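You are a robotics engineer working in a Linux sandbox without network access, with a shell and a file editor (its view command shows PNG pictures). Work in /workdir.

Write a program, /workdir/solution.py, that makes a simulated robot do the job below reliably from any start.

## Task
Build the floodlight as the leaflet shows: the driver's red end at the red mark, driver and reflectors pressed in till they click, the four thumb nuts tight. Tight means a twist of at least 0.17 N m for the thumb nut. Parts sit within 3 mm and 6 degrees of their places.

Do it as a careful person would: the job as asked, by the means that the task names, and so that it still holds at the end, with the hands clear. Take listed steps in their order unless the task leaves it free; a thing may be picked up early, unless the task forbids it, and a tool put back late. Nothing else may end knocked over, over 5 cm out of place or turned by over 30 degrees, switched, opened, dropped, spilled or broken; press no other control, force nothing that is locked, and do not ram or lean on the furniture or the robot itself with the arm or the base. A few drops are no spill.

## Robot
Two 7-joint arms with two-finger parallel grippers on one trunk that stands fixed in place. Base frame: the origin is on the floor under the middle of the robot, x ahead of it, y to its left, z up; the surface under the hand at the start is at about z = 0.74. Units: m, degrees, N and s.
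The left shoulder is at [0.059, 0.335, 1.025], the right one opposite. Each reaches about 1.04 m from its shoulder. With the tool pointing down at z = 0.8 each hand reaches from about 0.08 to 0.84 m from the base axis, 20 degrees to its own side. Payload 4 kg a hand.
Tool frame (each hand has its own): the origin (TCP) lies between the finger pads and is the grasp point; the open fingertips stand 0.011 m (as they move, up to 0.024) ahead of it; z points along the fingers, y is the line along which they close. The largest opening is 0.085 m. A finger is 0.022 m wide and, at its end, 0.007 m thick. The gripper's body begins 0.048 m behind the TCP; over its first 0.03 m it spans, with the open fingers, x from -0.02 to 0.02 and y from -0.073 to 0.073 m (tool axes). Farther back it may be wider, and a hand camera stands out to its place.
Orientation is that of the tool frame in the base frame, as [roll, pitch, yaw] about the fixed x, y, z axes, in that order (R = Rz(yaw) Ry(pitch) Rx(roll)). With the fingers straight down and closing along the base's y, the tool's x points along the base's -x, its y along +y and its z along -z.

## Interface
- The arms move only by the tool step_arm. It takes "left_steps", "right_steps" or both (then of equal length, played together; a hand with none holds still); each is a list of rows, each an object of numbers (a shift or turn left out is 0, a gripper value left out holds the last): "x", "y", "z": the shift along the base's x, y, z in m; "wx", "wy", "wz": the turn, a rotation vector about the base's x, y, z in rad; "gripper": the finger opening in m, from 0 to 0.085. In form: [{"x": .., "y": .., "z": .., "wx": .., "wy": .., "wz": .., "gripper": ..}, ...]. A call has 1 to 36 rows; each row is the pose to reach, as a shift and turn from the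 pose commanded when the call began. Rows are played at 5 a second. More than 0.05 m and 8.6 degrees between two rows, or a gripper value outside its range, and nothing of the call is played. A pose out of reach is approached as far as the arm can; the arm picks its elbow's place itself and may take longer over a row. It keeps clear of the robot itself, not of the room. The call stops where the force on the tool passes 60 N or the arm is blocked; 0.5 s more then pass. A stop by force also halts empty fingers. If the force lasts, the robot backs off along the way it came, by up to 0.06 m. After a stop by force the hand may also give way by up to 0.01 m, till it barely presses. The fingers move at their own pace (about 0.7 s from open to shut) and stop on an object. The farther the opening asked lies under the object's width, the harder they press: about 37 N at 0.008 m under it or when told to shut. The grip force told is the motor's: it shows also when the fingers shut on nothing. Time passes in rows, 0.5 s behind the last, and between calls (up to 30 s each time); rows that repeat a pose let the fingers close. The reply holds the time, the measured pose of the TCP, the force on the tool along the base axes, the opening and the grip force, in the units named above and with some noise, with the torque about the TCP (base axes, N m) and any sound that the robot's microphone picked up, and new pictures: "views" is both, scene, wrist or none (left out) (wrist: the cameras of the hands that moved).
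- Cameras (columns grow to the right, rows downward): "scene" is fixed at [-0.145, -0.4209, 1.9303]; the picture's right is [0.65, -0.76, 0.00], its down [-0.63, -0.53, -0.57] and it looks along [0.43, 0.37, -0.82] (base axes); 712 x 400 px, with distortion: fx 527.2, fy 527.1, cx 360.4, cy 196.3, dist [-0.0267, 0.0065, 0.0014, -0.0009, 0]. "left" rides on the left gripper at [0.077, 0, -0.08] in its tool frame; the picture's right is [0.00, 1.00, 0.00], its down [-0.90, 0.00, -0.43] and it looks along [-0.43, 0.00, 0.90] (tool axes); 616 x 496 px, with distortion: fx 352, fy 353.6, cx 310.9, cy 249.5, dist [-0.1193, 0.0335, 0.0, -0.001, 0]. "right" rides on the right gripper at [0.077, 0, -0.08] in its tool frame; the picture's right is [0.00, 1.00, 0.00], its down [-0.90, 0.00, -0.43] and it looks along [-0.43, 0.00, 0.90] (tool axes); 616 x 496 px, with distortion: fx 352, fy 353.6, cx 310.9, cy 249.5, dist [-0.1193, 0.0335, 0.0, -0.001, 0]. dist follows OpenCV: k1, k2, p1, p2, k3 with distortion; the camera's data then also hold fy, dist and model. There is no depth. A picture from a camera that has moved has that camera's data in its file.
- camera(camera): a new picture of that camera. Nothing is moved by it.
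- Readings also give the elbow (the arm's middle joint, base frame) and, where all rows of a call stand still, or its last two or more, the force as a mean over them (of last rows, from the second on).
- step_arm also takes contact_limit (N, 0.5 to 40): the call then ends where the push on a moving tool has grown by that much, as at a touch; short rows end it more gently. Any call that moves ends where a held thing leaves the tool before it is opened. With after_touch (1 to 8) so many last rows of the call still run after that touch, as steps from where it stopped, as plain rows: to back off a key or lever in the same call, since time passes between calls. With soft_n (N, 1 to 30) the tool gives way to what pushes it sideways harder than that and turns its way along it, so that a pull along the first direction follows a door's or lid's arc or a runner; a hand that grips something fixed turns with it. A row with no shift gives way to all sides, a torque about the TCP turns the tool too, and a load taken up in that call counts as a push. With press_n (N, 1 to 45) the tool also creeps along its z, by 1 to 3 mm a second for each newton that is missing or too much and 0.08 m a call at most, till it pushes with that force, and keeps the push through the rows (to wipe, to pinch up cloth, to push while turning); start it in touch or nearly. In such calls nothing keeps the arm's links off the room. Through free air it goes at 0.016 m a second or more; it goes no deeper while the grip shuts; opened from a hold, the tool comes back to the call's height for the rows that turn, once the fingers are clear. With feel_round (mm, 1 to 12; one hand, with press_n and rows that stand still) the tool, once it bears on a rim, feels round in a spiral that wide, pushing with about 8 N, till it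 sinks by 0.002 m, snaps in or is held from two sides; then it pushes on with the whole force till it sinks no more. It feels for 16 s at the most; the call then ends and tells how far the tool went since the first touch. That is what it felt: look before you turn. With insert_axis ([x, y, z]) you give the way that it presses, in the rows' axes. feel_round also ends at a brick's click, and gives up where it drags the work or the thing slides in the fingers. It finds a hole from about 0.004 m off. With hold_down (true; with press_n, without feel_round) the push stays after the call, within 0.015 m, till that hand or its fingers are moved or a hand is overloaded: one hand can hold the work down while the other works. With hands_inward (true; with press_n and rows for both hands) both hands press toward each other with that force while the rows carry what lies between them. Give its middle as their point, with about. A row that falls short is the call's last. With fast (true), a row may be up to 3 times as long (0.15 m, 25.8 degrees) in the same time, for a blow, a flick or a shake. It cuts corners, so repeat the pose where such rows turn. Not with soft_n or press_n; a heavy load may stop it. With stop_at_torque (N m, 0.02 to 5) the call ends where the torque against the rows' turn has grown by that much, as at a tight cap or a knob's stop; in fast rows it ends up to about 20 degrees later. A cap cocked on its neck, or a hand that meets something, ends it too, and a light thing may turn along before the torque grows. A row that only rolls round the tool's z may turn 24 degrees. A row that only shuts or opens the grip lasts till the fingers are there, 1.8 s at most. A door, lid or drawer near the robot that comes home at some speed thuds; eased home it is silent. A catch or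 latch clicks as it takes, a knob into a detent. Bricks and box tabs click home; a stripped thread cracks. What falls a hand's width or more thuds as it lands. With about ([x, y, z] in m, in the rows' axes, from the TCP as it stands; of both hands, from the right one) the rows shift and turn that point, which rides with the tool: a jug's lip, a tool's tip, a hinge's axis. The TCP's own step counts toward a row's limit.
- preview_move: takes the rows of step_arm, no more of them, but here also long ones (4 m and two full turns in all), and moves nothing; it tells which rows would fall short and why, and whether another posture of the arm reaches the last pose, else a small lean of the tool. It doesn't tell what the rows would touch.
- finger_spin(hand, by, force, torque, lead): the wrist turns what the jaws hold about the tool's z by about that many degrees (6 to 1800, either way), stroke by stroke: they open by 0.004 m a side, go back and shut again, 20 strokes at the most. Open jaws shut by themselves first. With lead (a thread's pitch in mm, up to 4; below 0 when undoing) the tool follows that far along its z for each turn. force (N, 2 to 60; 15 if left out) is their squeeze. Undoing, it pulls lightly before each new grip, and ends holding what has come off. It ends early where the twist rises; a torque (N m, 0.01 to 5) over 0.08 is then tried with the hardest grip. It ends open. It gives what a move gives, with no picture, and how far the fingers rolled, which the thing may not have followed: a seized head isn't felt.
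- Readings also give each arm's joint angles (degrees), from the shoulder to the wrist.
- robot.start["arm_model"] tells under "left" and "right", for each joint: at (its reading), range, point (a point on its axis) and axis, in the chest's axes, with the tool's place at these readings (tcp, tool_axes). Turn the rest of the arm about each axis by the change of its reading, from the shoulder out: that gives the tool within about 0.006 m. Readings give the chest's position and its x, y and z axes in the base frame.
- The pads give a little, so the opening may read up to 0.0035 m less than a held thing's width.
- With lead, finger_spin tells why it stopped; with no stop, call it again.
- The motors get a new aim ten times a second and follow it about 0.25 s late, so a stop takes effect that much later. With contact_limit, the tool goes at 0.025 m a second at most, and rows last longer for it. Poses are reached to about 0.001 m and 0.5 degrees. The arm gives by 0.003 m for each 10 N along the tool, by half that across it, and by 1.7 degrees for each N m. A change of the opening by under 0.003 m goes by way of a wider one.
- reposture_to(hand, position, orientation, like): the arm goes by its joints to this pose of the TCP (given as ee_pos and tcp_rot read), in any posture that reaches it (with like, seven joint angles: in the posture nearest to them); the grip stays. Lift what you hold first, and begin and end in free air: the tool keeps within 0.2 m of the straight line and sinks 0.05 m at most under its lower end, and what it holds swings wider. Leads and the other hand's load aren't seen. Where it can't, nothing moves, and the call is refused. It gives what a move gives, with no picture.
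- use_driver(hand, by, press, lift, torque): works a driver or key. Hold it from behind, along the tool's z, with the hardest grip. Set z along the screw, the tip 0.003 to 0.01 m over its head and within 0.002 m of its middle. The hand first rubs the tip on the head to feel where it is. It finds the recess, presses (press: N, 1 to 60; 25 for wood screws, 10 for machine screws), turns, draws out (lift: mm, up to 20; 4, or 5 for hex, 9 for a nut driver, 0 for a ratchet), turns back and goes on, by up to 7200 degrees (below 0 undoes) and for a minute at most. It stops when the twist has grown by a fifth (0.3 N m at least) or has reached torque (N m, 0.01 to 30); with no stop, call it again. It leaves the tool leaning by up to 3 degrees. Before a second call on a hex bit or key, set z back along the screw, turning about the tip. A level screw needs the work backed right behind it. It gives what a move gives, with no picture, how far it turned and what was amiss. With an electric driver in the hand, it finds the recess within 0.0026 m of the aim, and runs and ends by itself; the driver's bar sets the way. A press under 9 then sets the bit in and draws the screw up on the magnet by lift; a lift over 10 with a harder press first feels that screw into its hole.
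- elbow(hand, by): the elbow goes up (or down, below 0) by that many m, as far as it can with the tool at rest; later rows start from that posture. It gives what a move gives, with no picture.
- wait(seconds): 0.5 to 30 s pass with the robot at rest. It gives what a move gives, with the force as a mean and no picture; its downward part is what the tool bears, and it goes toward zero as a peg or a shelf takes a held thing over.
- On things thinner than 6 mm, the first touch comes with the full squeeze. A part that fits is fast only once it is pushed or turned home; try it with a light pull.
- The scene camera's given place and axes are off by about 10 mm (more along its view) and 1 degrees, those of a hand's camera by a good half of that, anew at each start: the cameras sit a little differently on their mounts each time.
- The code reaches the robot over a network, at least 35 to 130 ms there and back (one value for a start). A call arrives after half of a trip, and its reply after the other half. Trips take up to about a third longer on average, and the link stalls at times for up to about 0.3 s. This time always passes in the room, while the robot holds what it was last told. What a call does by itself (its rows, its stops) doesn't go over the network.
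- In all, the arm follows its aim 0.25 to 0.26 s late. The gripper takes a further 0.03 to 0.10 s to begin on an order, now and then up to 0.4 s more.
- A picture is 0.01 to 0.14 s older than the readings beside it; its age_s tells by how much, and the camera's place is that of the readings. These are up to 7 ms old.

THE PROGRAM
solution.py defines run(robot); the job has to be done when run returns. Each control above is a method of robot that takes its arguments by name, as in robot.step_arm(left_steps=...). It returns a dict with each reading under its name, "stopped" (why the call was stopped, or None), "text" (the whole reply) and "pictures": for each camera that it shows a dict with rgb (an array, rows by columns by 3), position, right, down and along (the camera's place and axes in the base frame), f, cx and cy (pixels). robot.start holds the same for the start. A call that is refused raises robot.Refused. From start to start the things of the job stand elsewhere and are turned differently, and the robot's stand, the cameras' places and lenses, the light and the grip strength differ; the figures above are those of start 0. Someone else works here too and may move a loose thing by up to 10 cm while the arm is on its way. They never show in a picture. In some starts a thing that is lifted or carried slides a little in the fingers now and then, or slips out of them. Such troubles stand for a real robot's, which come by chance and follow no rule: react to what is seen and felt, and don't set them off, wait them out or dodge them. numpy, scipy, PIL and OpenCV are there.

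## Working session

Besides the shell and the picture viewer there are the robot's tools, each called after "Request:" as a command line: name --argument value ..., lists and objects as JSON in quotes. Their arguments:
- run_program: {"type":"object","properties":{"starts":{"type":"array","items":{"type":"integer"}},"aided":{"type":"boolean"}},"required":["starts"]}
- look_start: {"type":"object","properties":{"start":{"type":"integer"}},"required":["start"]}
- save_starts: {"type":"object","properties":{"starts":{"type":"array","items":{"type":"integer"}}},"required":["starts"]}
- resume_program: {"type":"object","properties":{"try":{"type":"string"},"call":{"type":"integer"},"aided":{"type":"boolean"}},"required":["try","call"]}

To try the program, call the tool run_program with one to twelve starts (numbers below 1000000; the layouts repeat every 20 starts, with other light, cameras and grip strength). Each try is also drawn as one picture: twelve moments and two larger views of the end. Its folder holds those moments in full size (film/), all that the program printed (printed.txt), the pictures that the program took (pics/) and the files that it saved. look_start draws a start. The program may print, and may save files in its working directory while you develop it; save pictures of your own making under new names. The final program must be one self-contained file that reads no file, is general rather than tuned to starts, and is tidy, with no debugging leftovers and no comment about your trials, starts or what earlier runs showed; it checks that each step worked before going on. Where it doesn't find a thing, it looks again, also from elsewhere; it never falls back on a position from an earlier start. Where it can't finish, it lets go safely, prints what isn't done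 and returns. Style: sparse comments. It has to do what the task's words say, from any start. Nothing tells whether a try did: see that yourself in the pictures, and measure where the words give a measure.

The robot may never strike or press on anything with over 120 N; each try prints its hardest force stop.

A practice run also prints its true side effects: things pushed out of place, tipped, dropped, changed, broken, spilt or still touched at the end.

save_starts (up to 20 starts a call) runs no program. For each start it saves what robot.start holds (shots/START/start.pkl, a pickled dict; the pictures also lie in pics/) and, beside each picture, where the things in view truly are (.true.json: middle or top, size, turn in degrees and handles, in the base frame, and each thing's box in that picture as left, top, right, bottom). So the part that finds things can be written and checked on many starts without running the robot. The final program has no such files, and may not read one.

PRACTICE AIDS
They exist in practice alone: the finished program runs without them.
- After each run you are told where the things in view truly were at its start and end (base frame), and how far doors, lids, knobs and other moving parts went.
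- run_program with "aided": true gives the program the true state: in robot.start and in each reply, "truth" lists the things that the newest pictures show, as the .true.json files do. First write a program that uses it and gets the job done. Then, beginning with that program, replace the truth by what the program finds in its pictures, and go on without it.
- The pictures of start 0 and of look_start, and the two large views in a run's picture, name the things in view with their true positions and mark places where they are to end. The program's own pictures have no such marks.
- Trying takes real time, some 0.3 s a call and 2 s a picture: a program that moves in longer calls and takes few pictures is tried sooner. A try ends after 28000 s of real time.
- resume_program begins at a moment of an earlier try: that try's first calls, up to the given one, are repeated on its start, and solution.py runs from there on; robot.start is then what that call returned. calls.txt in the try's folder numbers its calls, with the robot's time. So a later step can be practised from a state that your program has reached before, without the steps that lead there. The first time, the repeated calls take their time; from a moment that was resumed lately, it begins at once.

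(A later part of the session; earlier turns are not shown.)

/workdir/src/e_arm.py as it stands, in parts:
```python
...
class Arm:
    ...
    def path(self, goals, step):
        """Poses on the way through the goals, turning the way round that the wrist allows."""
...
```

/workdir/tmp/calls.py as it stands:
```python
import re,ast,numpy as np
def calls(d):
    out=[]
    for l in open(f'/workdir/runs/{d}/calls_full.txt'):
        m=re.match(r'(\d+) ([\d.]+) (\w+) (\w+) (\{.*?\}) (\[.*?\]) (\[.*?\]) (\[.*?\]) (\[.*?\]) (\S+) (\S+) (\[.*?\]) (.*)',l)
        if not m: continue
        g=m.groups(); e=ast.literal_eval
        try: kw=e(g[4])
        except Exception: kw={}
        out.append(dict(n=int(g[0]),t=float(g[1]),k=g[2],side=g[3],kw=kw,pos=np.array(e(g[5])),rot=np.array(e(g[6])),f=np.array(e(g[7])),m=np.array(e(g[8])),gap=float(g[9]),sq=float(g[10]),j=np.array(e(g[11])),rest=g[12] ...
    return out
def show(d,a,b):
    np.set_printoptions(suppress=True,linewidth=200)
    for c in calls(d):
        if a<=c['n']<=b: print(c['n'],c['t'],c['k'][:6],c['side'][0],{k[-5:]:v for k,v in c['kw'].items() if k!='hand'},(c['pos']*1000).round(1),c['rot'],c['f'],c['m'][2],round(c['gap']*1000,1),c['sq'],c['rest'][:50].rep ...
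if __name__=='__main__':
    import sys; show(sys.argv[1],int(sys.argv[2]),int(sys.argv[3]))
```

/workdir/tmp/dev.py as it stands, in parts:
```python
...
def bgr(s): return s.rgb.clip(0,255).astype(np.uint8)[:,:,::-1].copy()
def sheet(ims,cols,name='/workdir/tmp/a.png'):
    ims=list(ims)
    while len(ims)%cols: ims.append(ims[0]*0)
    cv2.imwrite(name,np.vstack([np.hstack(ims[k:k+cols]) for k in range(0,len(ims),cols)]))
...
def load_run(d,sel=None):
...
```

Request:
run_program --starts '[36,42,43,44,45,46,49,50,51,54]'

```text
start 36: the program ran to its end; ended at 2076 s after 803 calls; force stops 0; side effects: none; picture: runs/023_start36/film.png
truly, at the start (base frame, m): floodlight housing middle [0.369, 0.154, 0.772], turned -109.0 degrees; led module middle [0.435, -0.056, 0.759], turned -91.0 degrees; led module middle [0.435, -0.128, 0.759], turned -91.0 degrees; led module middle [0.434, -0.2, 0.759], turned -91.0 degrees; seal frame middle [0.317, 0.433, 0.76], turned -88.0 degrees; glazed cover middle [0.481, 0.437, 0.778], turned -88.0 degrees; led driver middle [0.589, -0.152, 0.752], turned 75.0 degrees; reflector cup middle [0.541, 0.193, 0.749], turned -20.0 degrees; reflector cup middle [0.308, -0.307, 0.749], turned -127.0 degrees; reflector cup middle [0.35, -0.136, 0.755], turned 59.0 degrees; thumb nut middle [0.388, -0.068, 0.754], turned -82.0 degrees; thumb nut middle [0.253, -0.095, 0.754], turned -40.0 degrees; thumb nut middle [0.286, -0.153, 0.754], turned 89.0 degrees; thumb nut middle [0.361, -0.221, 0.754], turned 33.0 degrees; address label middle [0.545, -0.395, 0.815], turned -90.0 degrees; label feeder middle [0.571, -0.395, 0.777], turned -90.0 degrees
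truly, at the end (base frame, m): floodlight housing middle [0.367, 0.153, 0.772], turned -109.0 degrees; led module middle [0.317, 0.119, 0.763], turned -109.0 degrees; led module middle [0.349, 0.212, 0.763], turned -109.0 degrees; led module middle [0.332, 0.165, 0.763], turned -109.0 degrees; seal frame middle [0.353, 0.159, 0.788], turned -109.0 degrees; glazed cover middle [0.353, 0.159, 0.811], turned -109.0 degrees; led driver middle [0.388, 0.146, 0.77], turned -109.0 degrees; reflector cup middle [0.332, 0.165, 0.776], turned -54.0 degrees; reflector cup middle [0.317, 0.119, 0.776], turned -122.0 degrees; reflector cup middle [0.349, 0.212, 0.776], turned 70.0 degrees; thumb nut middle [0.325, 0.259, 0.805], turned -38.0 degrees; thumb nut middle [0.44, 0.219, 0.805], turned 4.0 degrees; thumb nut middle [0.383, 0.057, 0.805], turned 99.0 degrees; thumb nut middle [0.268, 0.097, 0.805], turned 90.0 degrees; floodlight cover board middle [0.393, 0.435, 0.749], turned -88.0 degrees; red banana plug middle [0.469, -0.71, 0.746], turned 0.0 degrees
Looking again: the left hand lost its part.
Looking again: the left hand lost its part.
Looking again: the thumb nut is no longer between the fingers.
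The floodlight is built.

start 42: the program ran to its end; ended at 674 s after 293 calls; force stops 0; side effects: none; picture: runs/023_start42/film.png
truly, at the start (base frame, m): floodlight housing middle [0.408, 0.238, 0.772], turned 10.0 degrees; led module middle [0.487, -0.012, 0.759], turned -94.0 degrees; led module middle [0.482, -0.084, 0.759], turned -94.0 degrees; led module middle [0.476, -0.155, 0.759], turned -94.0 degrees; seal frame middle [0.4, 0.512, 0.76], turned -91.0 degrees; glazed cover middle [0.564, 0.51, 0.778], turned -91.0 degrees; led driver middle [0.553, -0.089, 0.758], turned -94.0 degrees; reflector cup middle [0.582, 0.093, 0.749], turned -88.0 degrees; reflector cup middle [0.469, 0.083, 0.749], turned 32.0 degrees; reflector cup middle [0.393, -0.206, 0.749], turned 47.0 degrees; thumb nut middle [0.385, 0.085, 0.748], turned -131.0 degrees; thumb nut middle [0.318, -0.04, 0.754], turned 140.0 degrees; thumb nut middle [0.332, -0.1, 0.754], turned 86.0 degrees; thumb nut middle [0.399, -0.127, 0.754], turned -88.0 degrees; address label middle [0.595, -0.345, 0.815], turned -90.0 degrees; label feeder middle [0.621, -0.345, 0.777], turned -90.0 degrees
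truly, at the end (base frame, m): floodlight housing middle [0.408, 0.239, 0.772], turned 10.0 degrees; led module middle [0.463, 0.212, 0.763], turned 10.0 degrees; led module middle [0.413, 0.204, 0.763], turned 9.0 degrees; led module middle [0.364, 0.195, 0.763], turned 10.0 degrees; seal frame middle [0.4, 0.512, 0.76], turned -91.0 degrees; glazed cover middle [0.564, 0.51, 0.778], turned -91.0 degrees; led driver middle [0.404, 0.261, 0.77], turned 10.0 degrees; reflector cup middle [0.582, 0.093, 0.749], turned -88.0 degrees; reflector cup middle [0.327, 0.092, 0.749], turned 103.0 degrees; reflector cup middle [0.393, -0.206, 0.749], turned 47.0 degrees; thumb nut middle [0.385, 0.085, 0.748], turned -131.0 degrees; thumb nut middle [0.318, -0.04, 0.754], turned 140.0 degrees; thumb nut middle [0.332, -0.1, 0.754], turned 86.0 degrees; thumb nut middle [0.399, -0.127, 0.754], turned -88.0 degrees; floodlight cover board middle [0.476, 0.511, 0.749], turned -91.0 degrees; red banana plug middle [0.519, -0.66, 0.746], turned 0.0 degrees
Looking again: the reflector is no longer between the fingers.
Looking again: the reflector is not seen in the fingers.
Looking again: the reflector did not reach the table.
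Looking again: the reflector did not reach the table.
Looking again: the reflector did not reach the table.
Looking again: the reflector did not reach the table.
Looking again: the reflector did not reach the table.
Looking again: the reflector did not reach the table.
Stopped: the reflector could not be fitted.
Not done: reflector, reflector, reflector, seal frame, cover, thumb nut, thumb nut, thumb nut, thumb nut.

start 43: the program ran to its end; ended at 1720 s after 590 calls; force stops 0; side effects: none; picture: runs/023_start43/film.png
truly, at the start (base frame, m): floodlight housing middle [0.466, 0.202, 0.772], turned -110.0 degrees; led module middle [0.434, 0.007, 0.759], turned -92.0 degrees; led module middle [0.431, -0.065, 0.759], turned -92.0 degrees; led module middle [0.429, -0.137, 0.759], turned -92.0 degrees; seal frame middle [0.326, 0.478, 0.76], turned -79.0 degrees; glazed cover middle [0.487, 0.509, 0.778], turned -79.0 degrees; led driver middle [0.602, -0.055, 0.752], turned 107.0 degrees; reflector cup middle [0.359, -0.282, 0.749], turned -84.0 degrees; reflector cup middle [0.362, 0.008, 0.755], turned -69.0 degrees; reflector cup middle [0.498, -0.051, 0.755], turned -34.0 degrees; thumb nut middle [0.249, 0.235, 0.748], turned -61.0 degrees; thumb nut middle [0.296, 0.015, 0.754], turned -178.0 degrees; thumb nut middle [0.251, -0.025, 0.754], turned -56.0 degrees; thumb nut middle [0.349, -0.122, 0.754], turned -158.0 degrees; address label middle [0.545, -0.345, 0.815], turned -90.0 degrees; label feeder middle [0.571, -0.345, 0.777], turned -90.0 degrees
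truly, at the end (base frame, m): floodlight housing middle [0.466, 0.202, 0.772], turned -111.0 degrees; led module middle [0.45, 0.262, 0.763], turned -111.0 degrees; led module middle [0.415, 0.169, 0.763], turned -111.0 degrees; led module middle [0.433, 0.215, 0.763], turned -111.0 degrees; seal frame middle [0.453, 0.207, 0.788], turned -111.0 degrees; glazed cover middle [0.453, 0.206, 0.811], turned -111.0 degrees; led driver middle [0.486, 0.194, 0.77], turned -111.0 degrees; reflector cup middle [0.415, 0.169, 0.776], turned -82.0 degrees; reflector cup middle [0.45, 0.262, 0.776], turned -75.0 degrees; reflector cup middle [0.433, 0.215, 0.776], turned -48.0 degrees; thumb nut middle [0.365, 0.149, 0.805], turned -65.0 degrees; thumb nut middle [0.427, 0.309, 0.805], turned -123.0 degrees; thumb nut middle [0.541, 0.265, 0.805], turned 47.0 degrees; thumb nut middle [0.479, 0.105, 0.805], turned -152.0 degrees; floodlight cover board middle [0.401, 0.493, 0.749], turned -79.0 degrees; red banana plug middle [0.469, -0.661, 0.746], turned 0.0 degrees
The floodlight is built.

start 44: the program ran to its end; ended at 1599 s after 791 calls; force stops 0; side effects: none; picture: runs/023_start44/film.png
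truly, at the start (base frame, m): floodlight housing middle [0.441, 0.235, 0.772], turned -169.0 degrees; led module middle [0.528, -0.01, 0.759], turned -90.0 degrees; led module middle [0.528, -0.082, 0.759], turned -90.0 degrees; led module middle [0.528, -0.154, 0.759], turned -90.0 degrees; seal frame middle [0.406, 0.494, 0.76], turned -89.0 degrees; glazed cover middle [0.591, 0.524, 0.778], turned 90.0 degrees; led driver middle [0.6, -0.082, 0.758], turned -90.0 degrees; reflector cup middle [0.407, 0.088, 0.749], turned -127.0 degrees; reflector cup middle [0.636, 0.234, 0.749], turned 147.0 degrees; reflector cup middle [0.437, -0.125, 0.755], turned 165.0 degrees; thumb nut middle [0.414, 0.009, 0.754], turned 44.0 degrees; thumb nut middle [0.38, -0.055, 0.754], turned 90.0 degrees; thumb nut middle [0.38, -0.109, 0.754], turned 90.0 degrees; thumb nut middle [0.56, -0.263, 0.748], turned 121.0 degrees; floodlight parts board middle [0.488, -0.082, 0.747], turned -90.0 degrees; address label middle [0.645, -0.345, 0.815], turned -90.0 degrees
truly, at the end (base frame, m): floodlight housing middle [0.436, 0.233, 0.772], turned -170.0 degrees; led module middle [0.48, 0.277, 0.763], turned 10.0 degrees; led module middle [0.429, 0.268, 0.763], turned 10.0 degrees; led module middle [0.379, 0.262, 0.771], turned 0.0 degrees; seal frame middle [0.406, 0.494, 0.76], turned -89.0 degrees; glazed cover middle [0.591, 0.524, 0.778], turned 90.0 degrees; led driver middle [0.44, 0.211, 0.77], turned -170.0 degrees; reflector cup middle [0.48, 0.277, 0.776], turned -19.0 degrees; reflector cup middle [0.429, 0.268, 0.776], turned -134.0 degrees; reflector cup middle [0.381, 0.26, 0.785], turned -126.0 degrees; thumb nut middle [0.56, -0.263, 0.748], turned 121.0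 degrees; floodlight cover board middle [0.482, 0.495, 0.749], turned -89.0 degrees; red banana plug middle [0.569, -0.661, 0.746], turned 0.0 degrees; red banana plug middle [0.611, -0.661, 0.746], turned 0.0 degrees
Looking again: the reflector has turned in the fingers.
Looking again: the reflector has turned in the fingers.
Looking again: the reflector has turned in the fingers.
Looking again: the reflector has turned in the fingers.
Looking again: the reflector has turned in the fingers.
Looking again: the reflector has turned in the fingers.
Looking again: the reflector has turned in the fingers.
Looking again: the reflector has turned in the fingers.
Stopped: the reflector could not be fitted.
Not done: reflector, seal frame, cover, thumb nut, thumb nut, thumb nut, thumb nut.

start 45: the program ran to its end; ended at 1744 s after 593 calls; force stops 0; side effects: none; picture: runs/023_start45/film.png
truly, at the start (base frame, m): floodlight housing middle [0.505, 0.195, 0.772], turned -111.0 degrees; led module middle [0.495, 0.007, 0.759], turned -90.0 degrees; led module middle [0.495, -0.065, 0.759], turned -90.0 degrees; led module middle [0.495, -0.137, 0.759], turned -90.0 degrees; seal frame middle [0.381, 0.505, 0.76], turned -95.0 degrees; glazed cover middle [0.599, 0.572, 0.774], turned 60.0 degrees; led driver middle [0.598, -0.117, 0.758], turned 95.0 degrees; reflector cup middle [0.331, 0.196, 0.749], turned -155.0 degrees; reflector cup middle [0.572, 0.025, 0.755], turned 111.0 degrees; reflector cup middle [0.331, -0.233, 0.749], turned -144.0 degrees; thumb nut middle [0.304, 0.025, 0.754], turned 50.0 degrees; thumb nut middle [0.305, -0.077, 0.754], turned 41.0 degrees; thumb nut middle [0.347, -0.092, 0.754], turned 90.0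 degrees; thumb nut middle [0.41, -0.24, 0.748], turned 140.0 degrees; address label middle [0.595, -0.345, 0.815], turned -90.0 degrees; label feeder middle [0.621, -0.345, 0.777], turned -90.0 degrees
truly, at the end (base frame, m): floodlight housing middle [0.507, 0.189, 0.772], turned -112.0 degrees; led module middle [0.491, 0.249, 0.763], turned -112.0 degrees; led module middle [0.472, 0.203, 0.763], turned -112.0 degrees; led module middle [0.454, 0.156, 0.763], turned -112.0 degrees; seal frame middle [0.494, 0.193, 0.788], turned -112.0 degrees; glazed cover middle [0.493, 0.194, 0.811], turned 68.0 degrees; led driver middle [0.527, 0.181, 0.77], turned -112.0 degrees; reflector cup middle [0.472, 0.203, 0.776], turned -177.0 degrees; reflector cup middle [0.491, 0.249, 0.776], turned 79.0 degrees; reflector cup middle [0.454, 0.156, 0.776], turned -128.0 degrees; thumb nut middle [0.582, 0.252, 0.805], turned 86.0 degrees; thumb nut middle [0.405, 0.137, 0.805], turned 86.0 degrees; thumb nut middle [0.468, 0.297, 0.805], turned -146.0 degrees; thumb nut middle [0.518, 0.092, 0.805], turned 170.0 degrees; floodlight cover board middle [0.457, 0.499, 0.749], turned -95.0 degrees; red banana plug middle [0.519, -0.66, 0.746], turned 0.0 degrees
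The floodlight is built.

start 46: the program ran to its end; ended at 2232 s after 847 calls; force stops 0; side effects: none; picture: runs/023_start46/film.png
truly, at the start (base frame, m): floodlight housing middle [0.437, 0.195, 0.772], turned 178.0 degrees; led module middle [0.545, -0.043, 0.759], turned -90.0 degrees; led module middle [0.545, -0.115, 0.759], turned -90.0 degrees; led module middle [0.545, -0.187, 0.759], turned -90.0 degrees; seal frame middle [0.429, 0.415, 0.76], turned -90.0 degrees; glazed cover middle [0.634, 0.367, 0.777], turned -90.0 degrees; led driver middle [0.617, -0.115, 0.758], turned -90.0 degrees; reflector cup middle [0.717, -0.138, 0.749], turned -92.0 degrees; reflector cup middle [0.488, -0.203, 0.755], turned -171.0 degrees; reflector cup middle [0.433, 0.066, 0.749], turned -11.0 degrees; thumb nut middle [0.354, 0.031, 0.748], turned 9.0 degrees; thumb nut middle [0.461, -0.042, 0.754], turned -140.0 degrees; thumb nut middle [0.327, -0.142, 0.748], turned 58.0 degrees; thumb nut middle [0.404, -0.169, 0.754], turned -45.0 degrees; address label middle [0.645, -0.395, 0.815], turned -90.0 degrees; floodlight parts board middle [0.505, -0.115, 0.747], turned -90.0 degrees
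truly, at the end (base frame, m): floodlight housing middle [0.43, 0.193, 0.772], turned 179.0 degrees; led module middle [0.481, 0.228, 0.763], turned -1.0 degrees; led module middle [0.431, 0.229, 0.763], turned -1.0 degrees; led module middle [0.381, 0.231, 0.763], turned -1.0 degrees; seal frame middle [0.429, 0.208, 0.788], turned -1.0 degrees; glazed cover middle [0.43, 0.206, 0.811], turned -1.0 degrees; led driver middle [0.429, 0.171, 0.77], turned 179.0 degrees; reflector cup middle [0.381, 0.231, 0.776], turned 13.0 degrees; reflector cup middle [0.431, 0.229, 0.776], turned -68.0 degrees; reflector cup middle [0.481, 0.228, 0.776], turned 84.0 degrees; thumb nut middle [0.517, 0.266, 0.805], turned 54.0 degrees; thumb nut middle [0.343, 0.148, 0.805], turned -110.0 degrees; thumb nut middle [0.345, 0.27, 0.805], turned -175.0 degrees; floodlight cover board middle [0.505, 0.415, 0.749], turned -90.0 degrees; red banana plug middle [0.569, -0.71, 0.746], turned 0.0 degrees; red banana plug middle [0.611, -0.71, 0.746], turned 0.0 degrees
Looking again: the seal frame has turned in the fingers.
Looking again: the left hand lost its part.
Looking again: the left hand lost its part.
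The floodlight is built.

start 49: the program ran to its end; ended at 2076 s after 716 calls; force stops 0; side effects: none; picture: runs/023_start49/film.png
truly, at the start (base frame, m): floodlight housing middle [0.566, 0.025, 0.772], turned 176.0 degrees; led module middle [0.548, -0.146, 0.759], turned -87.0 degrees; led module middle [0.551, -0.218, 0.759], turned -87.0 degrees; led module middle [0.554, -0.29, 0.759], turned -87.0 degrees; seal frame middle [0.439, 0.386, 0.76], turned -101.0 degrees; glazed cover middle [0.687, 0.402, 0.776], turned -108.0 degrees; led driver middle [0.608, -0.184, 0.758], turned 78.0 degrees; reflector cup middle [0.369, -0.396, 0.749], turned 118.0 degrees; reflector cup middle [0.648, -0.29, 0.755], turned -77.0 degrees; reflector cup middle [0.386, 0.072, 0.749], turned -72.0 degrees; thumb nut middle [0.468, -0.144, 0.754], turned 163.0 degrees; thumb nut middle [0.336, -0.237, 0.75], turned -14.0 degrees; thumb nut middle [0.388, -0.262, 0.754], turned -136.0 degrees; thumb nut middle [0.431, -0.308, 0.754], turned 93.0 degrees; floodlight parts board middle [0.511, -0.22, 0.747], turned -87.0 degrees; address label middle [0.645, -0.495, 0.815], turned -90.0 degrees
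truly, at the end (base frame, m): floodlight housing middle [0.563, 0.025, 0.772], turned 174.0 degrees; led module middle [0.616, 0.056, 0.763], turned -5.0 degrees; led module middle [0.567, 0.061, 0.763], turned -6.0 degrees; led module middle [0.517, 0.066, 0.763], turned -5.0 degrees; seal frame middle [0.564, 0.04, 0.788], turned -6.0 degrees; glazed cover middle [0.564, 0.039, 0.811], turned -6.0 degrees; led driver middle [0.561, 0.003, 0.77], turned 175.0 degrees; reflector cup middle [0.517, 0.066, 0.776], turned -120.0 degrees; reflector cup middle [0.567, 0.061, 0.776], turned 30.0 degrees; reflector cup middle [0.616, 0.056, 0.776], turned -127.0 degrees; thumb nut middle [0.473, -0.013, 0.805], turned 163.0 degrees; thumb nut middle [0.485, 0.108, 0.805], turned 81.0 degrees; thumb nut middle [0.656, 0.092, 0.805], turned -86.0 degrees; thumb nut middle [0.644, -0.03, 0.805], turned 95.0 degrees; address label middle [0.645, -0.495, 0.815], turned -90.0 degrees; floodlight cover board middle [0.514, 0.372, 0.749], turned -101.0 degrees
Looking again: the left hand lost its part.
Looking again: the left hand lost its part.
The floodlight is built.

start 50: the program ran to its end; ended at 1909 s after 672 calls; force stops 0; side effects: none; picture: runs/023_start50/film.png
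truly, at the start (base frame, m): floodlight housing middle [0.428, 0.166, 0.772], turned -93.0 degrees; led module middle [0.437, -0.046, 0.759], turned -89.0 degrees; led module middle [0.439, -0.118, 0.759], turned -89.0 degrees; led module middle [0.44, -0.19, 0.759], turned -89.0 degrees; seal frame middle [0.306, 0.43, 0.76], turned -93.0 degrees; glazed cover middle [0.5, 0.485, 0.777], turned 94.0 degrees; led driver middle [0.605, -0.042, 0.752], turned -68.0 degrees; reflector cup middle [0.257, -0.052, 0.755], turned 122.0 degrees; reflector cup middle [0.285, 0.22, 0.749], turned -36.0 degrees; reflector cup middle [0.586, 0.076, 0.749], turned 134.0 degrees; thumb nut middle [0.394, 0.023, 0.748], turned 71.0 degrees; thumb nut middle [0.34, -0.117, 0.754], turned -161.0 degrees; thumb nut middle [0.255, -0.134, 0.754], turned 11.0 degrees; thumb nut middle [0.378, -0.187, 0.754], turned -86.0 degrees; address label middle [0.545, -0.395, 0.815], turned -90.0 degrees; label feeder middle [0.571, -0.395, 0.777], turned -90.0 degrees
truly, at the end (base frame, m): floodlight housing middle [0.426, 0.168, 0.772], turned -93.0 degrees; led module middle [0.393, 0.22, 0.763], turned -93.0 degrees; led module middle [0.387, 0.12, 0.763], turned -94.0 degrees; led module middle [0.39, 0.17, 0.763], turned -93.0 degrees; seal frame middle [0.412, 0.169, 0.788], turned -93.0 degrees; glazed cover middle [0.411, 0.169, 0.811], turned 87.0 degrees; led driver middle [0.448, 0.167, 0.77], turned -93.0 degrees; reflector cup middle [0.393, 0.22, 0.776], turned 149.0 degrees; reflector cup middle [0.387, 0.12, 0.776], turned -70.0 degrees; reflector cup middle [0.39, 0.17, 0.776], turned 124.0 degrees; thumb nut middle [0.478, 0.251, 0.805], turned 113.0 degrees; thumb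 nut middle [0.356, 0.258, 0.805], turned -100.0 degrees; thumb nut middle [0.346, 0.086, 0.805], turned 48.0 degrees; floodlight cover board middle [0.382, 0.427, 0.749], turned -93.0 degrees; red banana plug middle [0.469, -0.711, 0.746], turned 0.0 degrees; red banana plug middle [0.511, -0.711, 0.746], turned 0.0 degrees
Looking again: the left hand lost its part.
Looking again: the right hand lost its part.
The floodlight is built.

start 51: the program ran to its end; ended at 1900 s after 676 calls; force stops 0; side effects: none; picture: runs/023_start51/film.png
truly, at the start (base frame, m): floodlight housing middle [0.404, 0.124, 0.772], turned -88.0 degrees; led module middle [0.445, -0.043, 0.759], turned -90.0 degrees; led module middle [0.445, -0.115, 0.759], turned -90.0 degrees; led module middle [0.445, -0.187, 0.759], turned -90.0 degrees; seal frame middle [0.316, 0.421, 0.76], turned -94.0 degrees; glazed cover middle [0.479, 0.41, 0.778], turned -94.0 degrees; led driver middle [0.504, -0.066, 0.758], turned -85.0 degrees; reflector cup middle [0.266, -0.29, 0.749], turned -2.0 degrees; reflector cup middle [0.27, 0.051, 0.749], turned 5.0 degrees; reflector cup middle [0.381, -0.266, 0.749], turned -9.0 degrees; thumb nut middle [0.392, -0.047, 0.754], turned -27.0 degrees; thumb nut middle [0.342, -0.092, 0.754], turned -53.0 degrees; thumb nut middle [0.4, -0.165, 0.754], turned 89.0 degrees; thumb nut middle [0.462, -0.324, 0.748], turned 12.0 degrees; address label middle [0.545, -0.395, 0.815], turned -90.0 degrees; label feeder middle [0.571, -0.395, 0.777], turned -90.0 degrees
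truly, at the end (base frame, m): floodlight housing middle [0.406, 0.124, 0.772], turned -88.0 degrees; seal frame middle [0.392, 0.124, 0.788], turned -88.0 degrees; glazed cover middle [0.392, 0.124, 0.811], turned -88.0 degrees; thumb nut middle [0.328, 0.208, 0.805], turned -42.0 degrees; red banana plug middle [0.469, -0.71, 0.746], turned 0.0 degrees; floodlight cover board middle [0.392, 0.416, 0.749], turned -94.0 degrees; address label middle [0.545, -0.395, 0.815], turned -90.0 degrees; red banana plug middle [0.511, -0.71, 0.746], turned 0.0 degrees; label feeder middle [0.571, -0.395, 0.777], turned -90.0 degrees; blue tape gun middle [0.614, -0.554, 0.769], turned 0.0 degrees; red patch lead middle [0.49, -0.823, 0.742]
Looking again: the hand met something over the thumb nut.
The floodlight is built.

start 54: the program ran to its end; ended at 1730 s after 601 calls; force stops 0; side effects: none; picture: runs/023_start54/film.png
truly, at the start (base frame, m): floodlight housing middle [0.467, 0.196, 0.772], turned 155.0 degrees; led module middle [0.545, 0.007, 0.759], turned -90.0 degrees; led module middle [0.545, -0.065, 0.759], turned -90.0 degrees; led module middle [0.545, -0.137, 0.759], turned -90.0 degrees; seal frame middle [0.405, 0.483, 0.76], turned -89.0 degrees; glazed cover middle [0.607, 0.533, 0.778], turned 88.0 degrees; led driver middle [0.617, -0.065, 0.758], turned -90.0 degrees; reflector cup middle [0.514, -0.238, 0.749], turned 172.0 degrees; reflector cup middle [0.431, -0.058, 0.755], turned 0.0 degrees; reflector cup middle [0.424, -0.155, 0.755], turned -89.0 degrees; thumb nut middle [0.435, 0.004, 0.754], turned 122.0 degrees; thumb nut middle [0.355, -0.031, 0.754], turned -15.0 degrees; thumb nut middle [0.328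, -0.103, 0.748], turned -105.0 degrees; thumb nut middle [0.433, -0.224, 0.748], turned -133.0 degrees; address label middle [0.645, -0.345, 0.815], turned -90.0 degrees; floodlight parts board middle [0.505, -0.065, 0.747], turned -90.0 degrees
truly, at the end (base frame, m): floodlight housing middle [0.465, 0.196, 0.772], turned 155.0 degrees; led module middle [0.526, 0.209, 0.763], turned -25.0 degrees; led module middle [0.48, 0.229, 0.763], turned -25.0 degrees; led module middle [0.435, 0.251, 0.763], turned -25.0 degrees; seal frame middle [0.47, 0.209, 0.788], turned -25.0 degrees; glazed cover middle [0.47, 0.21, 0.811], turned 155.0 degrees; led driver middle [0.456, 0.177, 0.77], turned 155.0 degrees; reflector cup middle [0.435, 0.251, 0.776], turned -108.0 degrees; reflector cup middle [0.48, 0.229, 0.776], turned 80.0 degrees; reflector cup middle [0.526, 0.209, 0.776], turned -1.0 degrees; thumb nut middle [0.368, 0.191, 0.805], turned 144.0 degrees; thumb nut middle [0.523, 0.118, 0.805], turned 25.0 degrees; thumb nut middle [0.419, 0.301, 0.805], turned 29.0 degrees; thumb nut middle [0.575, 0.228, 0.805], turned -94.0 degrees; floodlight cover board middle [0.481, 0.485, 0.749], turned -89.0 degrees; red banana plug middle [0.569, -0.66, 0.746], turned 0.0 degrees
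The floodlight is built.
```

```bash
cd /workdir; cp -r src tmp/src_023; grep -v -E "cand" runs/023_start42/log.txt | cut -c1-190 | sed -n '/^reflector/,$p' | head -40; python3 tmp/calls.py 023_start42 245 272
```

```text
reflector right 0.18 call 195
  grasp cost 0.18 wind 121 room 0.03
  seen 1.0 144 [468.   83.5 740. ] -75.0 tilt 0.2 
  grasp cost 0.18 wind 121 room 0.03
  before 0.0 [-0.  0.  0.  0. -0.  0.]
Looking again: the reflector is no longer between the fingers.
  housing 0.86 3615 [-0.1 -0.1 -0.4 -0.3  0.   0.5]
stock [('hou', 410, 225, 740), ('sea', 400, 512, 757), ('cov', 564, 510, 758), ('ref', 581, 93, 740), ('ref', 530, 81, 740), ('ref', 393, -205, 740), ('thu', 318, -39, 746), ('thu', 398, -12
  doubtful [] oddments [[0.25, 0.29], [0.29, -0.08], [0.29, -0.05], [0.52, -0.89], [0.56, -0.89], [0.61, -0.77], [0.65, -0.77], [0.65, -0.86], [0.74, -0.88], [0.77, -0.67], [0.85, 0.45], [0.
reflector right 0.31 call 235
  grasp cost 0.31 wind 176 room 0.013
  seen 1.0 144 [530.1  81.  739.7] -135.0 tilt 0.2 
  grasp cost 0.32 wind 176 room 0.013
  before 0.82 [-0.2  0.2  0.3  8.3  8.4 -0. ]
  gap 0.0404 31.5 [-0.4  0.2  1.2]
     stage 0.39 [-0.1  0.1  0.   0.4  0.4  0. ]
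     stage 0.91 [-1.2  0.3 -0.  -1.1 -2.3 -0. ]
  held 78 0.91 [-1.2  0.3 -0.  -1.1 -2.3 -0. ] 
     stage 0.22 [ 0.3  0.4 -0.  -0.3  1.  -0. ]
     stage 0.25 [ 0.4  0.5  0.  -0.3  0.7  0. ]
     stage 0.37 [  15.7    0.3   -1.9    0.7 -244.5    0.4]
  held 79 0.37 [  15.7    0.3   -1.9    0.7 -244.5    0.4] 
Looking again: the reflector is not seen in the fingers.
  set down 0.18 [324.  92. 746.]
Looking again: the reflector did not reach the table.
  set down 0.18 [324.  92. 746.]
Looking again: the reflector did not reach the table.
  set down 0.18 [324.  92. 746.]
Looking again: the reflector did not reach the table.
  set down 0.18 [324.  92. 746.]
Looking again: the reflector did not reach the table.
  set down 0.18 [324.  92. 746.]
Looking again: the reflector did not reach the table.
  set down 0.18 [324.  92. 746.]
Looking again: the reflector did not reach the table.
Stopped: the reflector could not be fitted.
Not done: reflector, reflector, reflector, seal frame, cover, thumb nut, thumb nut, thumb nut, thumb nut.
246 502.0 step_a r {'steps': 11, 'limit': 5} [530.1  81.2 772.8] [179.5   0.1  44.9] [ 0.3 -0.8  1.3] 0.02 50.2 0.1 
247 503.1 step_a r {'steps': 3} [530.2  80.8 774.1] [-179.8   -0.1   45.4] [0.1 0.7 0.4] -0.02 50.2 0.0 
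248 504.5 step_a r {'steps': 3} [530.3  80.9 774.3] [-179.8   -0.1   45.4] [-0.4  0.2  1.2] 0.01 40.4 31.5 
249 509.8 step_a r {'steps': 24, 'limit': 7} [529.6  81.1 794. ] [-179.8   -0.1   45.4] [-0.8  0.9 -0.7] -0.01 40.4 31.9 
251 515.9 step_a r {'steps': 27} [366.4 194.8 852.6] [-179.9   -0.3 -170.3] [0.1 0.4 0.1] 0.0 38.2 17.4 
253 517.9 wait r {'conds': 1} [366.5 194.9 852.7] [-179.9   -0.3 -170.3] [-0.4 -0.9  0.4] -0.01 38.2 18.1 
254 524.4 step_a r {'steps': 30, 'limit': 7} [366.7 194.6 876.9] [-179.9   -0.2 -170.3] [ 0.  -0.1 -0.4] 0.0 38.2 18.1 
255 528.4 step_a r {'steps': 14} [323.9  90.2 851.5] [179.8  -0.3 118.5] [-0.1  0.4 -0.1] -0.01 38.2 17.8 
256 531.1 step_a r {'steps': 11, 'limit': 5} [324.5  91.1 805.4] [180.   -0.2 118. ] [0.  1.  0.3] -0.03 38.2 18.1 
257 538.9 step_a r {'steps': 36, 'limit': 4} [324.8  90.5 764.3] [180.   -0.2 117.9] [ 0.8  0.2 -0.4] 0.03 38.2 17.6 
258 540.3 step_a r {'steps': 4, 'limit': 4} [324.4  90.4 760.3] [180.   -0.3 118. ] [ 0.4  0.1 -0.2] 0.03 38.2 17.8 
259 541.9 wait r {'conds': 1} [324.5  90.4 760.4] [179.9  -0.3 118. ] [ 0.9 -0.1  0. ] 0.0 38.2 17.7 
260 548.4 step_a r {'steps': 30, 'limit': 7} [323.9  90.6 786. ] [179.9  -0.3 118. ] [ 0.1  0.5 -0.2] 0.01 38.2 17.8 
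261 551.5 step_a r {'steps': 8} [324.8  91.1 850. ] [179.9  -0.3 118. ] [0.2 0.4 0.2] -0.02 38.2 18.2 
262 554.3 step_a r {'steps': 11, 'limit': 5} [324.4  90.5 807.1] [-179.9   -0.1  118.3] [ 1.1  0.1 -0.1] 0.01 38.2 18.3 
263 562.0 step_a r {'steps': 36, 'limit': 4} [324.5  91.6 765.4] [-179.9   -0.1  118.4] [-0.2 -0.5 -0.2] -0.01 38.2 18.3 
264 563.6 step_a r {'steps': 5, 'limit': 4} [324.3  90.3 760.2] [-179.9   -0.1  118.3] [-1.   0.6  0. ] -0.02 38.2 17.8 
265 565.1 wait r {'conds': 1} [324.3  90.5 760.3] [-179.9   -0.1  118.3] [ 0.3 -1.1 -0.3] -0.03 38.2 18.3 
266 571.7 step_a r {'steps': 30, 'limit': 7} [324.3  90.5 784.9] [-179.9   -0.2  118.3] [-0.6  0.1 -1. ] -0.01 38.2 17.4 
267 574.5 step_a r {'steps': 8} [325.   90.8 852.5] [-179.9   -0.2  117.9] [ 0.8 -0.1  0.2] 0.02 38.2 17.8 
268 577.3 step_a r {'steps': 11, 'limit': 5} [323.7  91.7 804.4] [-179.9   -0.1  118.3] [ 0.2 -0.4  0.6] 0.02 38.2 17.6 
269 585.0 step_a r {'steps': 36, 'limit': 4} [325.9  89.6 763.9] [179.8  -0.5 118.3] [-0.5 -0.9 -0.3] -0.03 38.2 18.2 
270 586.2 step_a r {'steps': 3, 'limit': 4} [325.7  89.8 761.5] [179.8  -0.5 118.3] [-0.1 -0.1  0.2] -0.03 38.2 17.9 
271 587.7 wait r {'conds': 1} [325.7  89.8 761.7] [179.8  -0.5 118.3] [ 0.4 -0.5  0.6] 0.0 38.2 18.0 
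272 594.3 step_a r {'steps': 30, 'limit': 7} [325.1  90.  787. ] [179.8  -0.5 118.3] [ 0.2 -0.8  0. ] 0.03 38.2 17.7 
```

```bash
cd /workdir && grep -v -E "cand" runs/023_start44/log.txt | cut -c1-170 | awk '/^reflector/{n++} n>=3' | head -62
```

```text
reflector left 0.23 call 292
  grasp cost 0.23 wind 125 room 0.011
  seen 1.0 144 [ 437.7 -124.9  745.4] 75.0 tilt 0.6 
  grasp cost 0.22 wind 118 room 0.011
  before 0.96 [ 0.4 -0.2 -0.3 -5.1  3.1  0. ]
  gap 0.0414 21.5 [0.5 0.1 0.6]
     stage 0.73 [-0.7  0.3  0.  -0.6  0.1 -0. ]
  held 81 0.73 [-0.7  0.3  0.  -0.6  0.1 -0. ] 
     stage 0.77 [-0.1  0.1 -0.   0.   0.9 -0. ]
  held 82 0.77 [-0.1  0.1 -0.   0.   0.9 -0. ] 
  housing 0.9 566 [-0.1  0.2 -0.  -0.3  0.  -0.6]
     stage 0.55 [ 0.1 -0.1  0.   0.1 -2.5  0. ]
     stage 0.54 [ 0.1 -0.1  0.   0.2 -2.7  0. ]
     stage 0.84 [  2.3  -0.   -1.2   0.4 -67.2  -0.5]
  held 83 0.84 [  2.3  -0.   -1.2   0.4 -67.2  -0.5] 
  housing 0.75 392 [ 0.2  0.3  0.2 -0.1  0.2 -2.4]
     stage 0.78 [ 0.  -0.  -0.   0.7  0.2 -0. ]
  held 84 0.78 [ 0.  -0.  -0.   0.7  0.2 -0. ] 
  housing 0.8 406 [-0.  -0.1 -0.1 -0.   0.2  0.7]
  !! 321 stopped in row 12 (left hand): the force on the tool changed by as much as was asked; the commanded pose now lies on the row's line, as far along as the tool got
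     stage 0.6 [ 0.5 -0.1  0.  -0.4 -0.3  0. ]
     stage 0.64 [ 0.7 -0.   0.  -0.4 -1.7 -0. ]
     stage 0.79 [  -1.5   -0.1    3.2   -0.8 -124.6    0. ]
  held 85 0.79 [  -1.5   -0.1    3.2   -0.8 -124.6    0. ] 
Looking again: the reflector has turned in the fingers.
  set down 0.94 [372. 108. 746.]
  housing 0.84 3257 [ 0.1 -0.6 -0.3  0.3 -0.3  1.2]
stock [('hou', 434, 247, 739), ('sea', 406, 491, 760), ('cov', 591, 525, 757), ('ref', 372, 110, 747), ('thu', 379, -55, 747), ('thu', 379, -109, 747), ('thu', 414, 10, 7
  doubtful [] oddments [[0.32, 0.49], [0.4, 0.6], [0.5, 0.54], [0.56, -0.89], [0.61, -0.53], [0.61, -0.89], [0.66, -0.77], [0.65, -0.86], [0.7, -0.81], [0.77, -0.6], [0.7
reflector left 0.24 call 358
  grasp cost 0.24 wind 133 room 0.013
  seen 0.99 142 [372.3 109.8 748. ] 0.0 tilt 0.6 
  grasp cost 0.24 wind 133 room 0.014
  before 0.72 [ 0.2  0.1 -0.5 23.4  7.7 -0. ]
  gap 0.0422 21.9 [ 0.2  0.1 -0.4]
     stage 0.55 [-0.2  0.1  0.1 -0.5 -3.9  0. ]
     stage 0.57 [-0.2  0.1  0.  -0.3 -3.9  0. ]
     stage 0.79 [ -0.9   0.1   1.3  -3.6 -11.8   0. ]
  held 101 0.79 [ -0.9   0.1   1.3  -3.6 -11.8   0. ] 
     stage 0.79 [-0.1  0.  -0.  -0.7  0.6  0. ]
  held 102 0.79 [-0.1  0.  -0.  -0.7  0.6  0. ] 
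  housing 0.77 476 [-0.3  0.6  0.2 -0.2 -0.  -0.1]
     stage 0.81 [ 0.1 -0.1 -0.   0.5  0.5 -0. ]
  held 103 0.81 [ 0.1 -0.1 -0.   0.5  0.5 -0. ] 
  housing 0.74 385 [ 0.4 -0.   0.1 -0.1  0.1 -1.3]
     stage 0.49 [-0.2 -0.1  0.   0.4 -1.4  0. ]
     stage 0.52 [-0.2 -0.1  0.   0.3 -1.3  0. ]
     stage 0.8 [-0.1  0.2  6.7  8.6 13.2  0. ]
  held 104 0.8 [-0.1  0.2  6.7  8.6 13.2  0. ] 
  housing 0.74 361 [-0.1  0.   0.1 -0.1  0.3 -0.4]
  !! 391 stopped in row 3 (left hand): the force on the tool changed by as much as was asked; the commanded pose now lies on the row's line, as far along as the tool got 
     stage 0.37 [-0.1 -0.   0.  -0.2  0.5  0. ]
     stage 0.25 [-0.6  0.3 -0.   0.   0.5 -0. ]
     stage 0.86 [  0.6  -0.1   4.7  -0.3 -14.9   0. ]
  held 105 0.86 [  0.6  -0.1   4.7  -0.3 -14.9   0. ] 
  housing 0.71 337 [ 0.  -0.1  0.1 -0.   0.2  0.1]
  pressed 0 [ -1.1   0.2  13.8   0.  -12.9  -1.9] [-2.6 -0.2 10.9] 0
  !! 394 stopped in row 6 (left hand): it sank and bears again, or is held from two sides; the commanded pose is now the measured one ['the left tool went since the first
     stage 0.75 [-0.   0.1  0.1 -0.4 -4.6  0. ]
  held 106 0.75 [-0.   0.1  0.1 -0.4 -4.6  0. ] 
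  housing 0.71 328 [0.1 0.3 0.  0.  0.5 0.7]
  pressed 5 [ -0.2  -3.9  12.3  23.6 -29.3   0.2] [0.6 0.8 0.7] 0
```

```bash
cd /workdir && cat tmp/v1.py | head -20; grep -E "^(LED|refl)|seated|pressed|snap" runs/023_start44/log.txt | cut -c1-120 | head -22; python3 tmp/calls.py 023_start44 305 330; cat > tmp/v2.py <<'E'
import sys; sys.path.insert(0,'/workdir/tmp')
from dev import *
ims=[]
for a in sys.argv[3:]:
    d,ns=a.split(':')
    for s in load_run(d,[int(x) for x in ns.split(',')])[0]:
        im=cv2.resize(bgr(s),None,fx=float(sys.argv[2]),fy=float(sys.argv[2]),interpolation=cv2.INTER_AREA); cv2.putText(im,f'{d[-2:]}:{s.n}',(3,16),0,.55,(0,0,255),1); ims.append(im)
sheet(ims,int(sys.argv[1]))
E
python3 tmp/v2.py 4 .75 023_start42:78,79 023_start44:81,82,83,84,85,102
```

```text
import sys; sys.path.insert(0,'/workdir/tmp')
import pickle, cv2, numpy as np, glob
d=sys.argv[1]; crop=eval(sys.argv[2]); z=float(sys.argv[3]); cols=int(sys.argv[4]); ims=[]
for n in sys.argv[5:]:
    p=pickle.load(open(glob.glob(f'{d}/v{int(n):03d}_*.pkl')[0],'rb'))
    im=cv2.imdecode(p['rgb'],1)[:,:,::-1]
    if crop: im=im[crop[1]:crop[3],crop[0]:crop[2]]
    im=cv2.resize(np.ascontiguousarray(im),None,fx=z,fy=z,interpolation=cv2.INTER_CUBIC if z>1 else cv2.INTER_AREA)
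    cv2.putText(im,n,(4,16),0,0.6,(0,0,255),2); ims.append(im)
while len(ims)%cols: ims.append(ims[0]*0)
cv2.imwrite('/workdir/tmp/a.png',np.vstack([np.hstack(ims[i:i+cols]) for i in range(0,len(ims),cols)]))
  pressed 0 [  1.9  -0.    3.3  -6.3 -48.3   5.5] [-0.8 -3.  12.3] 0
  !! 87 stopped in row 6 (right hand): it sank and bears again, or is held from two sides; the commanded pose is now the
  pressed 5 [-0.2 -0.  -0.1 -3.2  0.8 -3.7] [ 0.5 -0.4 -0.7] 1
  seated 0.83 142 [-0.4 -0.2  0.1 -9.  15.7 -1.7] 
LED module left 0.21 call 93
  pressed 0 [-0.3  0.6 -0.3 -1.9 -3.2 -2. ] [-3.4  0.7  5. ] 0
  seated 0.88 99 [ -0.6   0.5  -0.1  -8.3 -10.6  -0.8] 
LED module left 0.23 call 137
  pressed 0 [-0.2  0.3 -0.1 -1.9 -3.2 -2.5] [-0.3  1.7  5.4] 0
  seated 0.93 104 [-0.2  0.3  0.  -0.7 -5.7 -5.7] 
LED module right 0.47 call 176
  pressed 0 [-0.   0.1 -0.3  2.3 -1.5  4.2] [ 1.9 -0.8  3.3] 0
  seated 0.86 96 [ 0.3 -0.3 -0.1  0.3  3.8 -2.2] 
reflector left 0.2 call 220
  !! 251 stopped in row 11 (left hand): the force on the tool changed by as much as was asked; the commanded pose now li
  pressed 0 [ 0.2  0.1 -1.5  1.8 -1.9  5.6] [-3.6  1.4 13.8] 1
  seated 0.97 70 [ 0.   0.   0.  -4.  -2.5  0. ] 
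reflector left 0.21 call 258
  !! 285 stopped in row 11 (left hand): the force on the tool changed by as much as was asked; the commanded pose now li
  pressed 0 [-0.3 -0.1 -0.3 -3.3  0.9  2.1] [-2.9  0.4 13.1] 1
  seated 1.0 72 [ 0.6  0.1  0.1 -0.8 -1.6 -0. ] 
reflector left 0.23 call 292
306 581.0 step_a l {'steps': 23} [378.5 257.4 852.1] [179.9  -0.4  10.4] [-0.1 -0.3 -0.8] 0.03 41.4 21.7 
308 583.0 step_a l {'steps': 7} [381.6 262.4 813.7] [179.9  -0.4  10.4] [ 1.  -0.1  0.3] -0.01 41.4 21.7 
309 584.2 step_a l {'steps': 3} [381.  259.7 813.8] [179.8  -0.4  10.4] [ 0.3 -0.4 -0.3] -0.01 41.4 21.2 
311 585.8 step_a l {'steps': 3} [380.5 258.8 807.1] [-179.6   -4.5   10.4] [-0.3  0.3 -0.1] -0.01 41.4 22.1 
312 587.0 step_a l {'steps': 3} [380.4 259.1 806. ] [179.9  -4.3  10.5] [-0.8 -0.5 -0.3] 0.01 41.4 22.6 
313 588.1 step_a l {'steps': 3} [380.5 259.1 806. ] [179.9  -4.3  10.5] [0.4 0.8 0.3] 0.01 41.4 22.2 
314 589.3 step_a l {'steps': 3} [380.5 258.2 806.9] [179.9  -4.3  10.5] [ 0.   0.2 -0.1] -0.02 41.4 22.2 
315 590.4 step_a l {'steps': 3} [379.7 258.6 807.4] [179.9  -4.3  10.5] [-0.4 -0.5  0.2] -0.03 41.4 21.3 
316 591.6 step_a l {'steps': 3} [379.3 259.4 807.3] [-179.9   -4.7   10.1] [-0.9  0.8 -0.2] -0.01 41.4 21.8 
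317 592.7 step_a l {'steps': 3} [379.2 259.4 807.2] [-179.9   -4.7   10.1] [-0.2 -0.3 -0.5] 0.03 41.4 21.7 
319 594.0 step_a l {'steps': 3} [380.1 259.  807.1] [-179.7   -4.2   10.6] [-0.4 -1.   0.2] -0.02 41.4 22.3 
320 595.2 step_a l {'steps': 3} [380.3 259.4 807. ] [179.8  -4.1  10.6] [-0.3 -0.2 -0.8] -0.01 41.4 21.6 
321 598.1 step_a l {'steps': 12, 'limit': 4} [379.6 259.7 799.2] [179.8  -4.2  10.2] [-0.3 -1.1 -0.5] 0.01 41.4 21.9 stopped in row 12 (left hand): the force on the to
322 599.8 step_a l {'steps': 6, 'ess_n': 13} [379.7 259.9 798.1] [179.6  -4.4  10.1] [-4.5 -0.8 13. ] -0.06 41.1 22.1 
324 601.8 wait r {'conds': 1} [ 315.1 -593.5 1059.4] [-180.    -0.3   74.9] [ 0.9 -0.2  0.8] 0.04 49.5 0.2 
325 608.4 step_a l {'steps': 30, 'limit': 7} [378.2 260.  818. ] [179.8  -4.4  10.2] [-0.6 -0.7 -0.9] -0.02 41.1 21.9 
326 615.2 step_a l {'steps': 20} [374.4 114.4 849.1] [179.9 -11.4 -95.6] [ 0.4  0.6 -1.9] 0.0 41.1 21.9 
327 618.2 step_a l {'steps': 12, 'limit': 5} [369.6 114.5 801.7] [179.9 -11.4 -95.5] [-0.2 -0.4 -2. ] -0.01 41.1 21.5 
328 623.0 step_a l {'steps': 36, 'limit': 4} [371.8 113.1 780.8] [-180.   -11.3  -96.1] [ 0.3  0.7 -0.6] 0.04 41.1 22.2 stopped in row 21 (left hand): the force on the to
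329 624.3 step_a l {'steps': 3} [372.  114.  780.8] [-180.   -11.4  -96.1] [-0.3  0.7  0.9] 0.01 50.4 0.1 
330 626.5 step_a l {'steps': 8} [372.4 117.1 800.8] [-180.   -11.4  -96. ] [0.6 0.2 0. ] 0.0 50.4 0.1 
```

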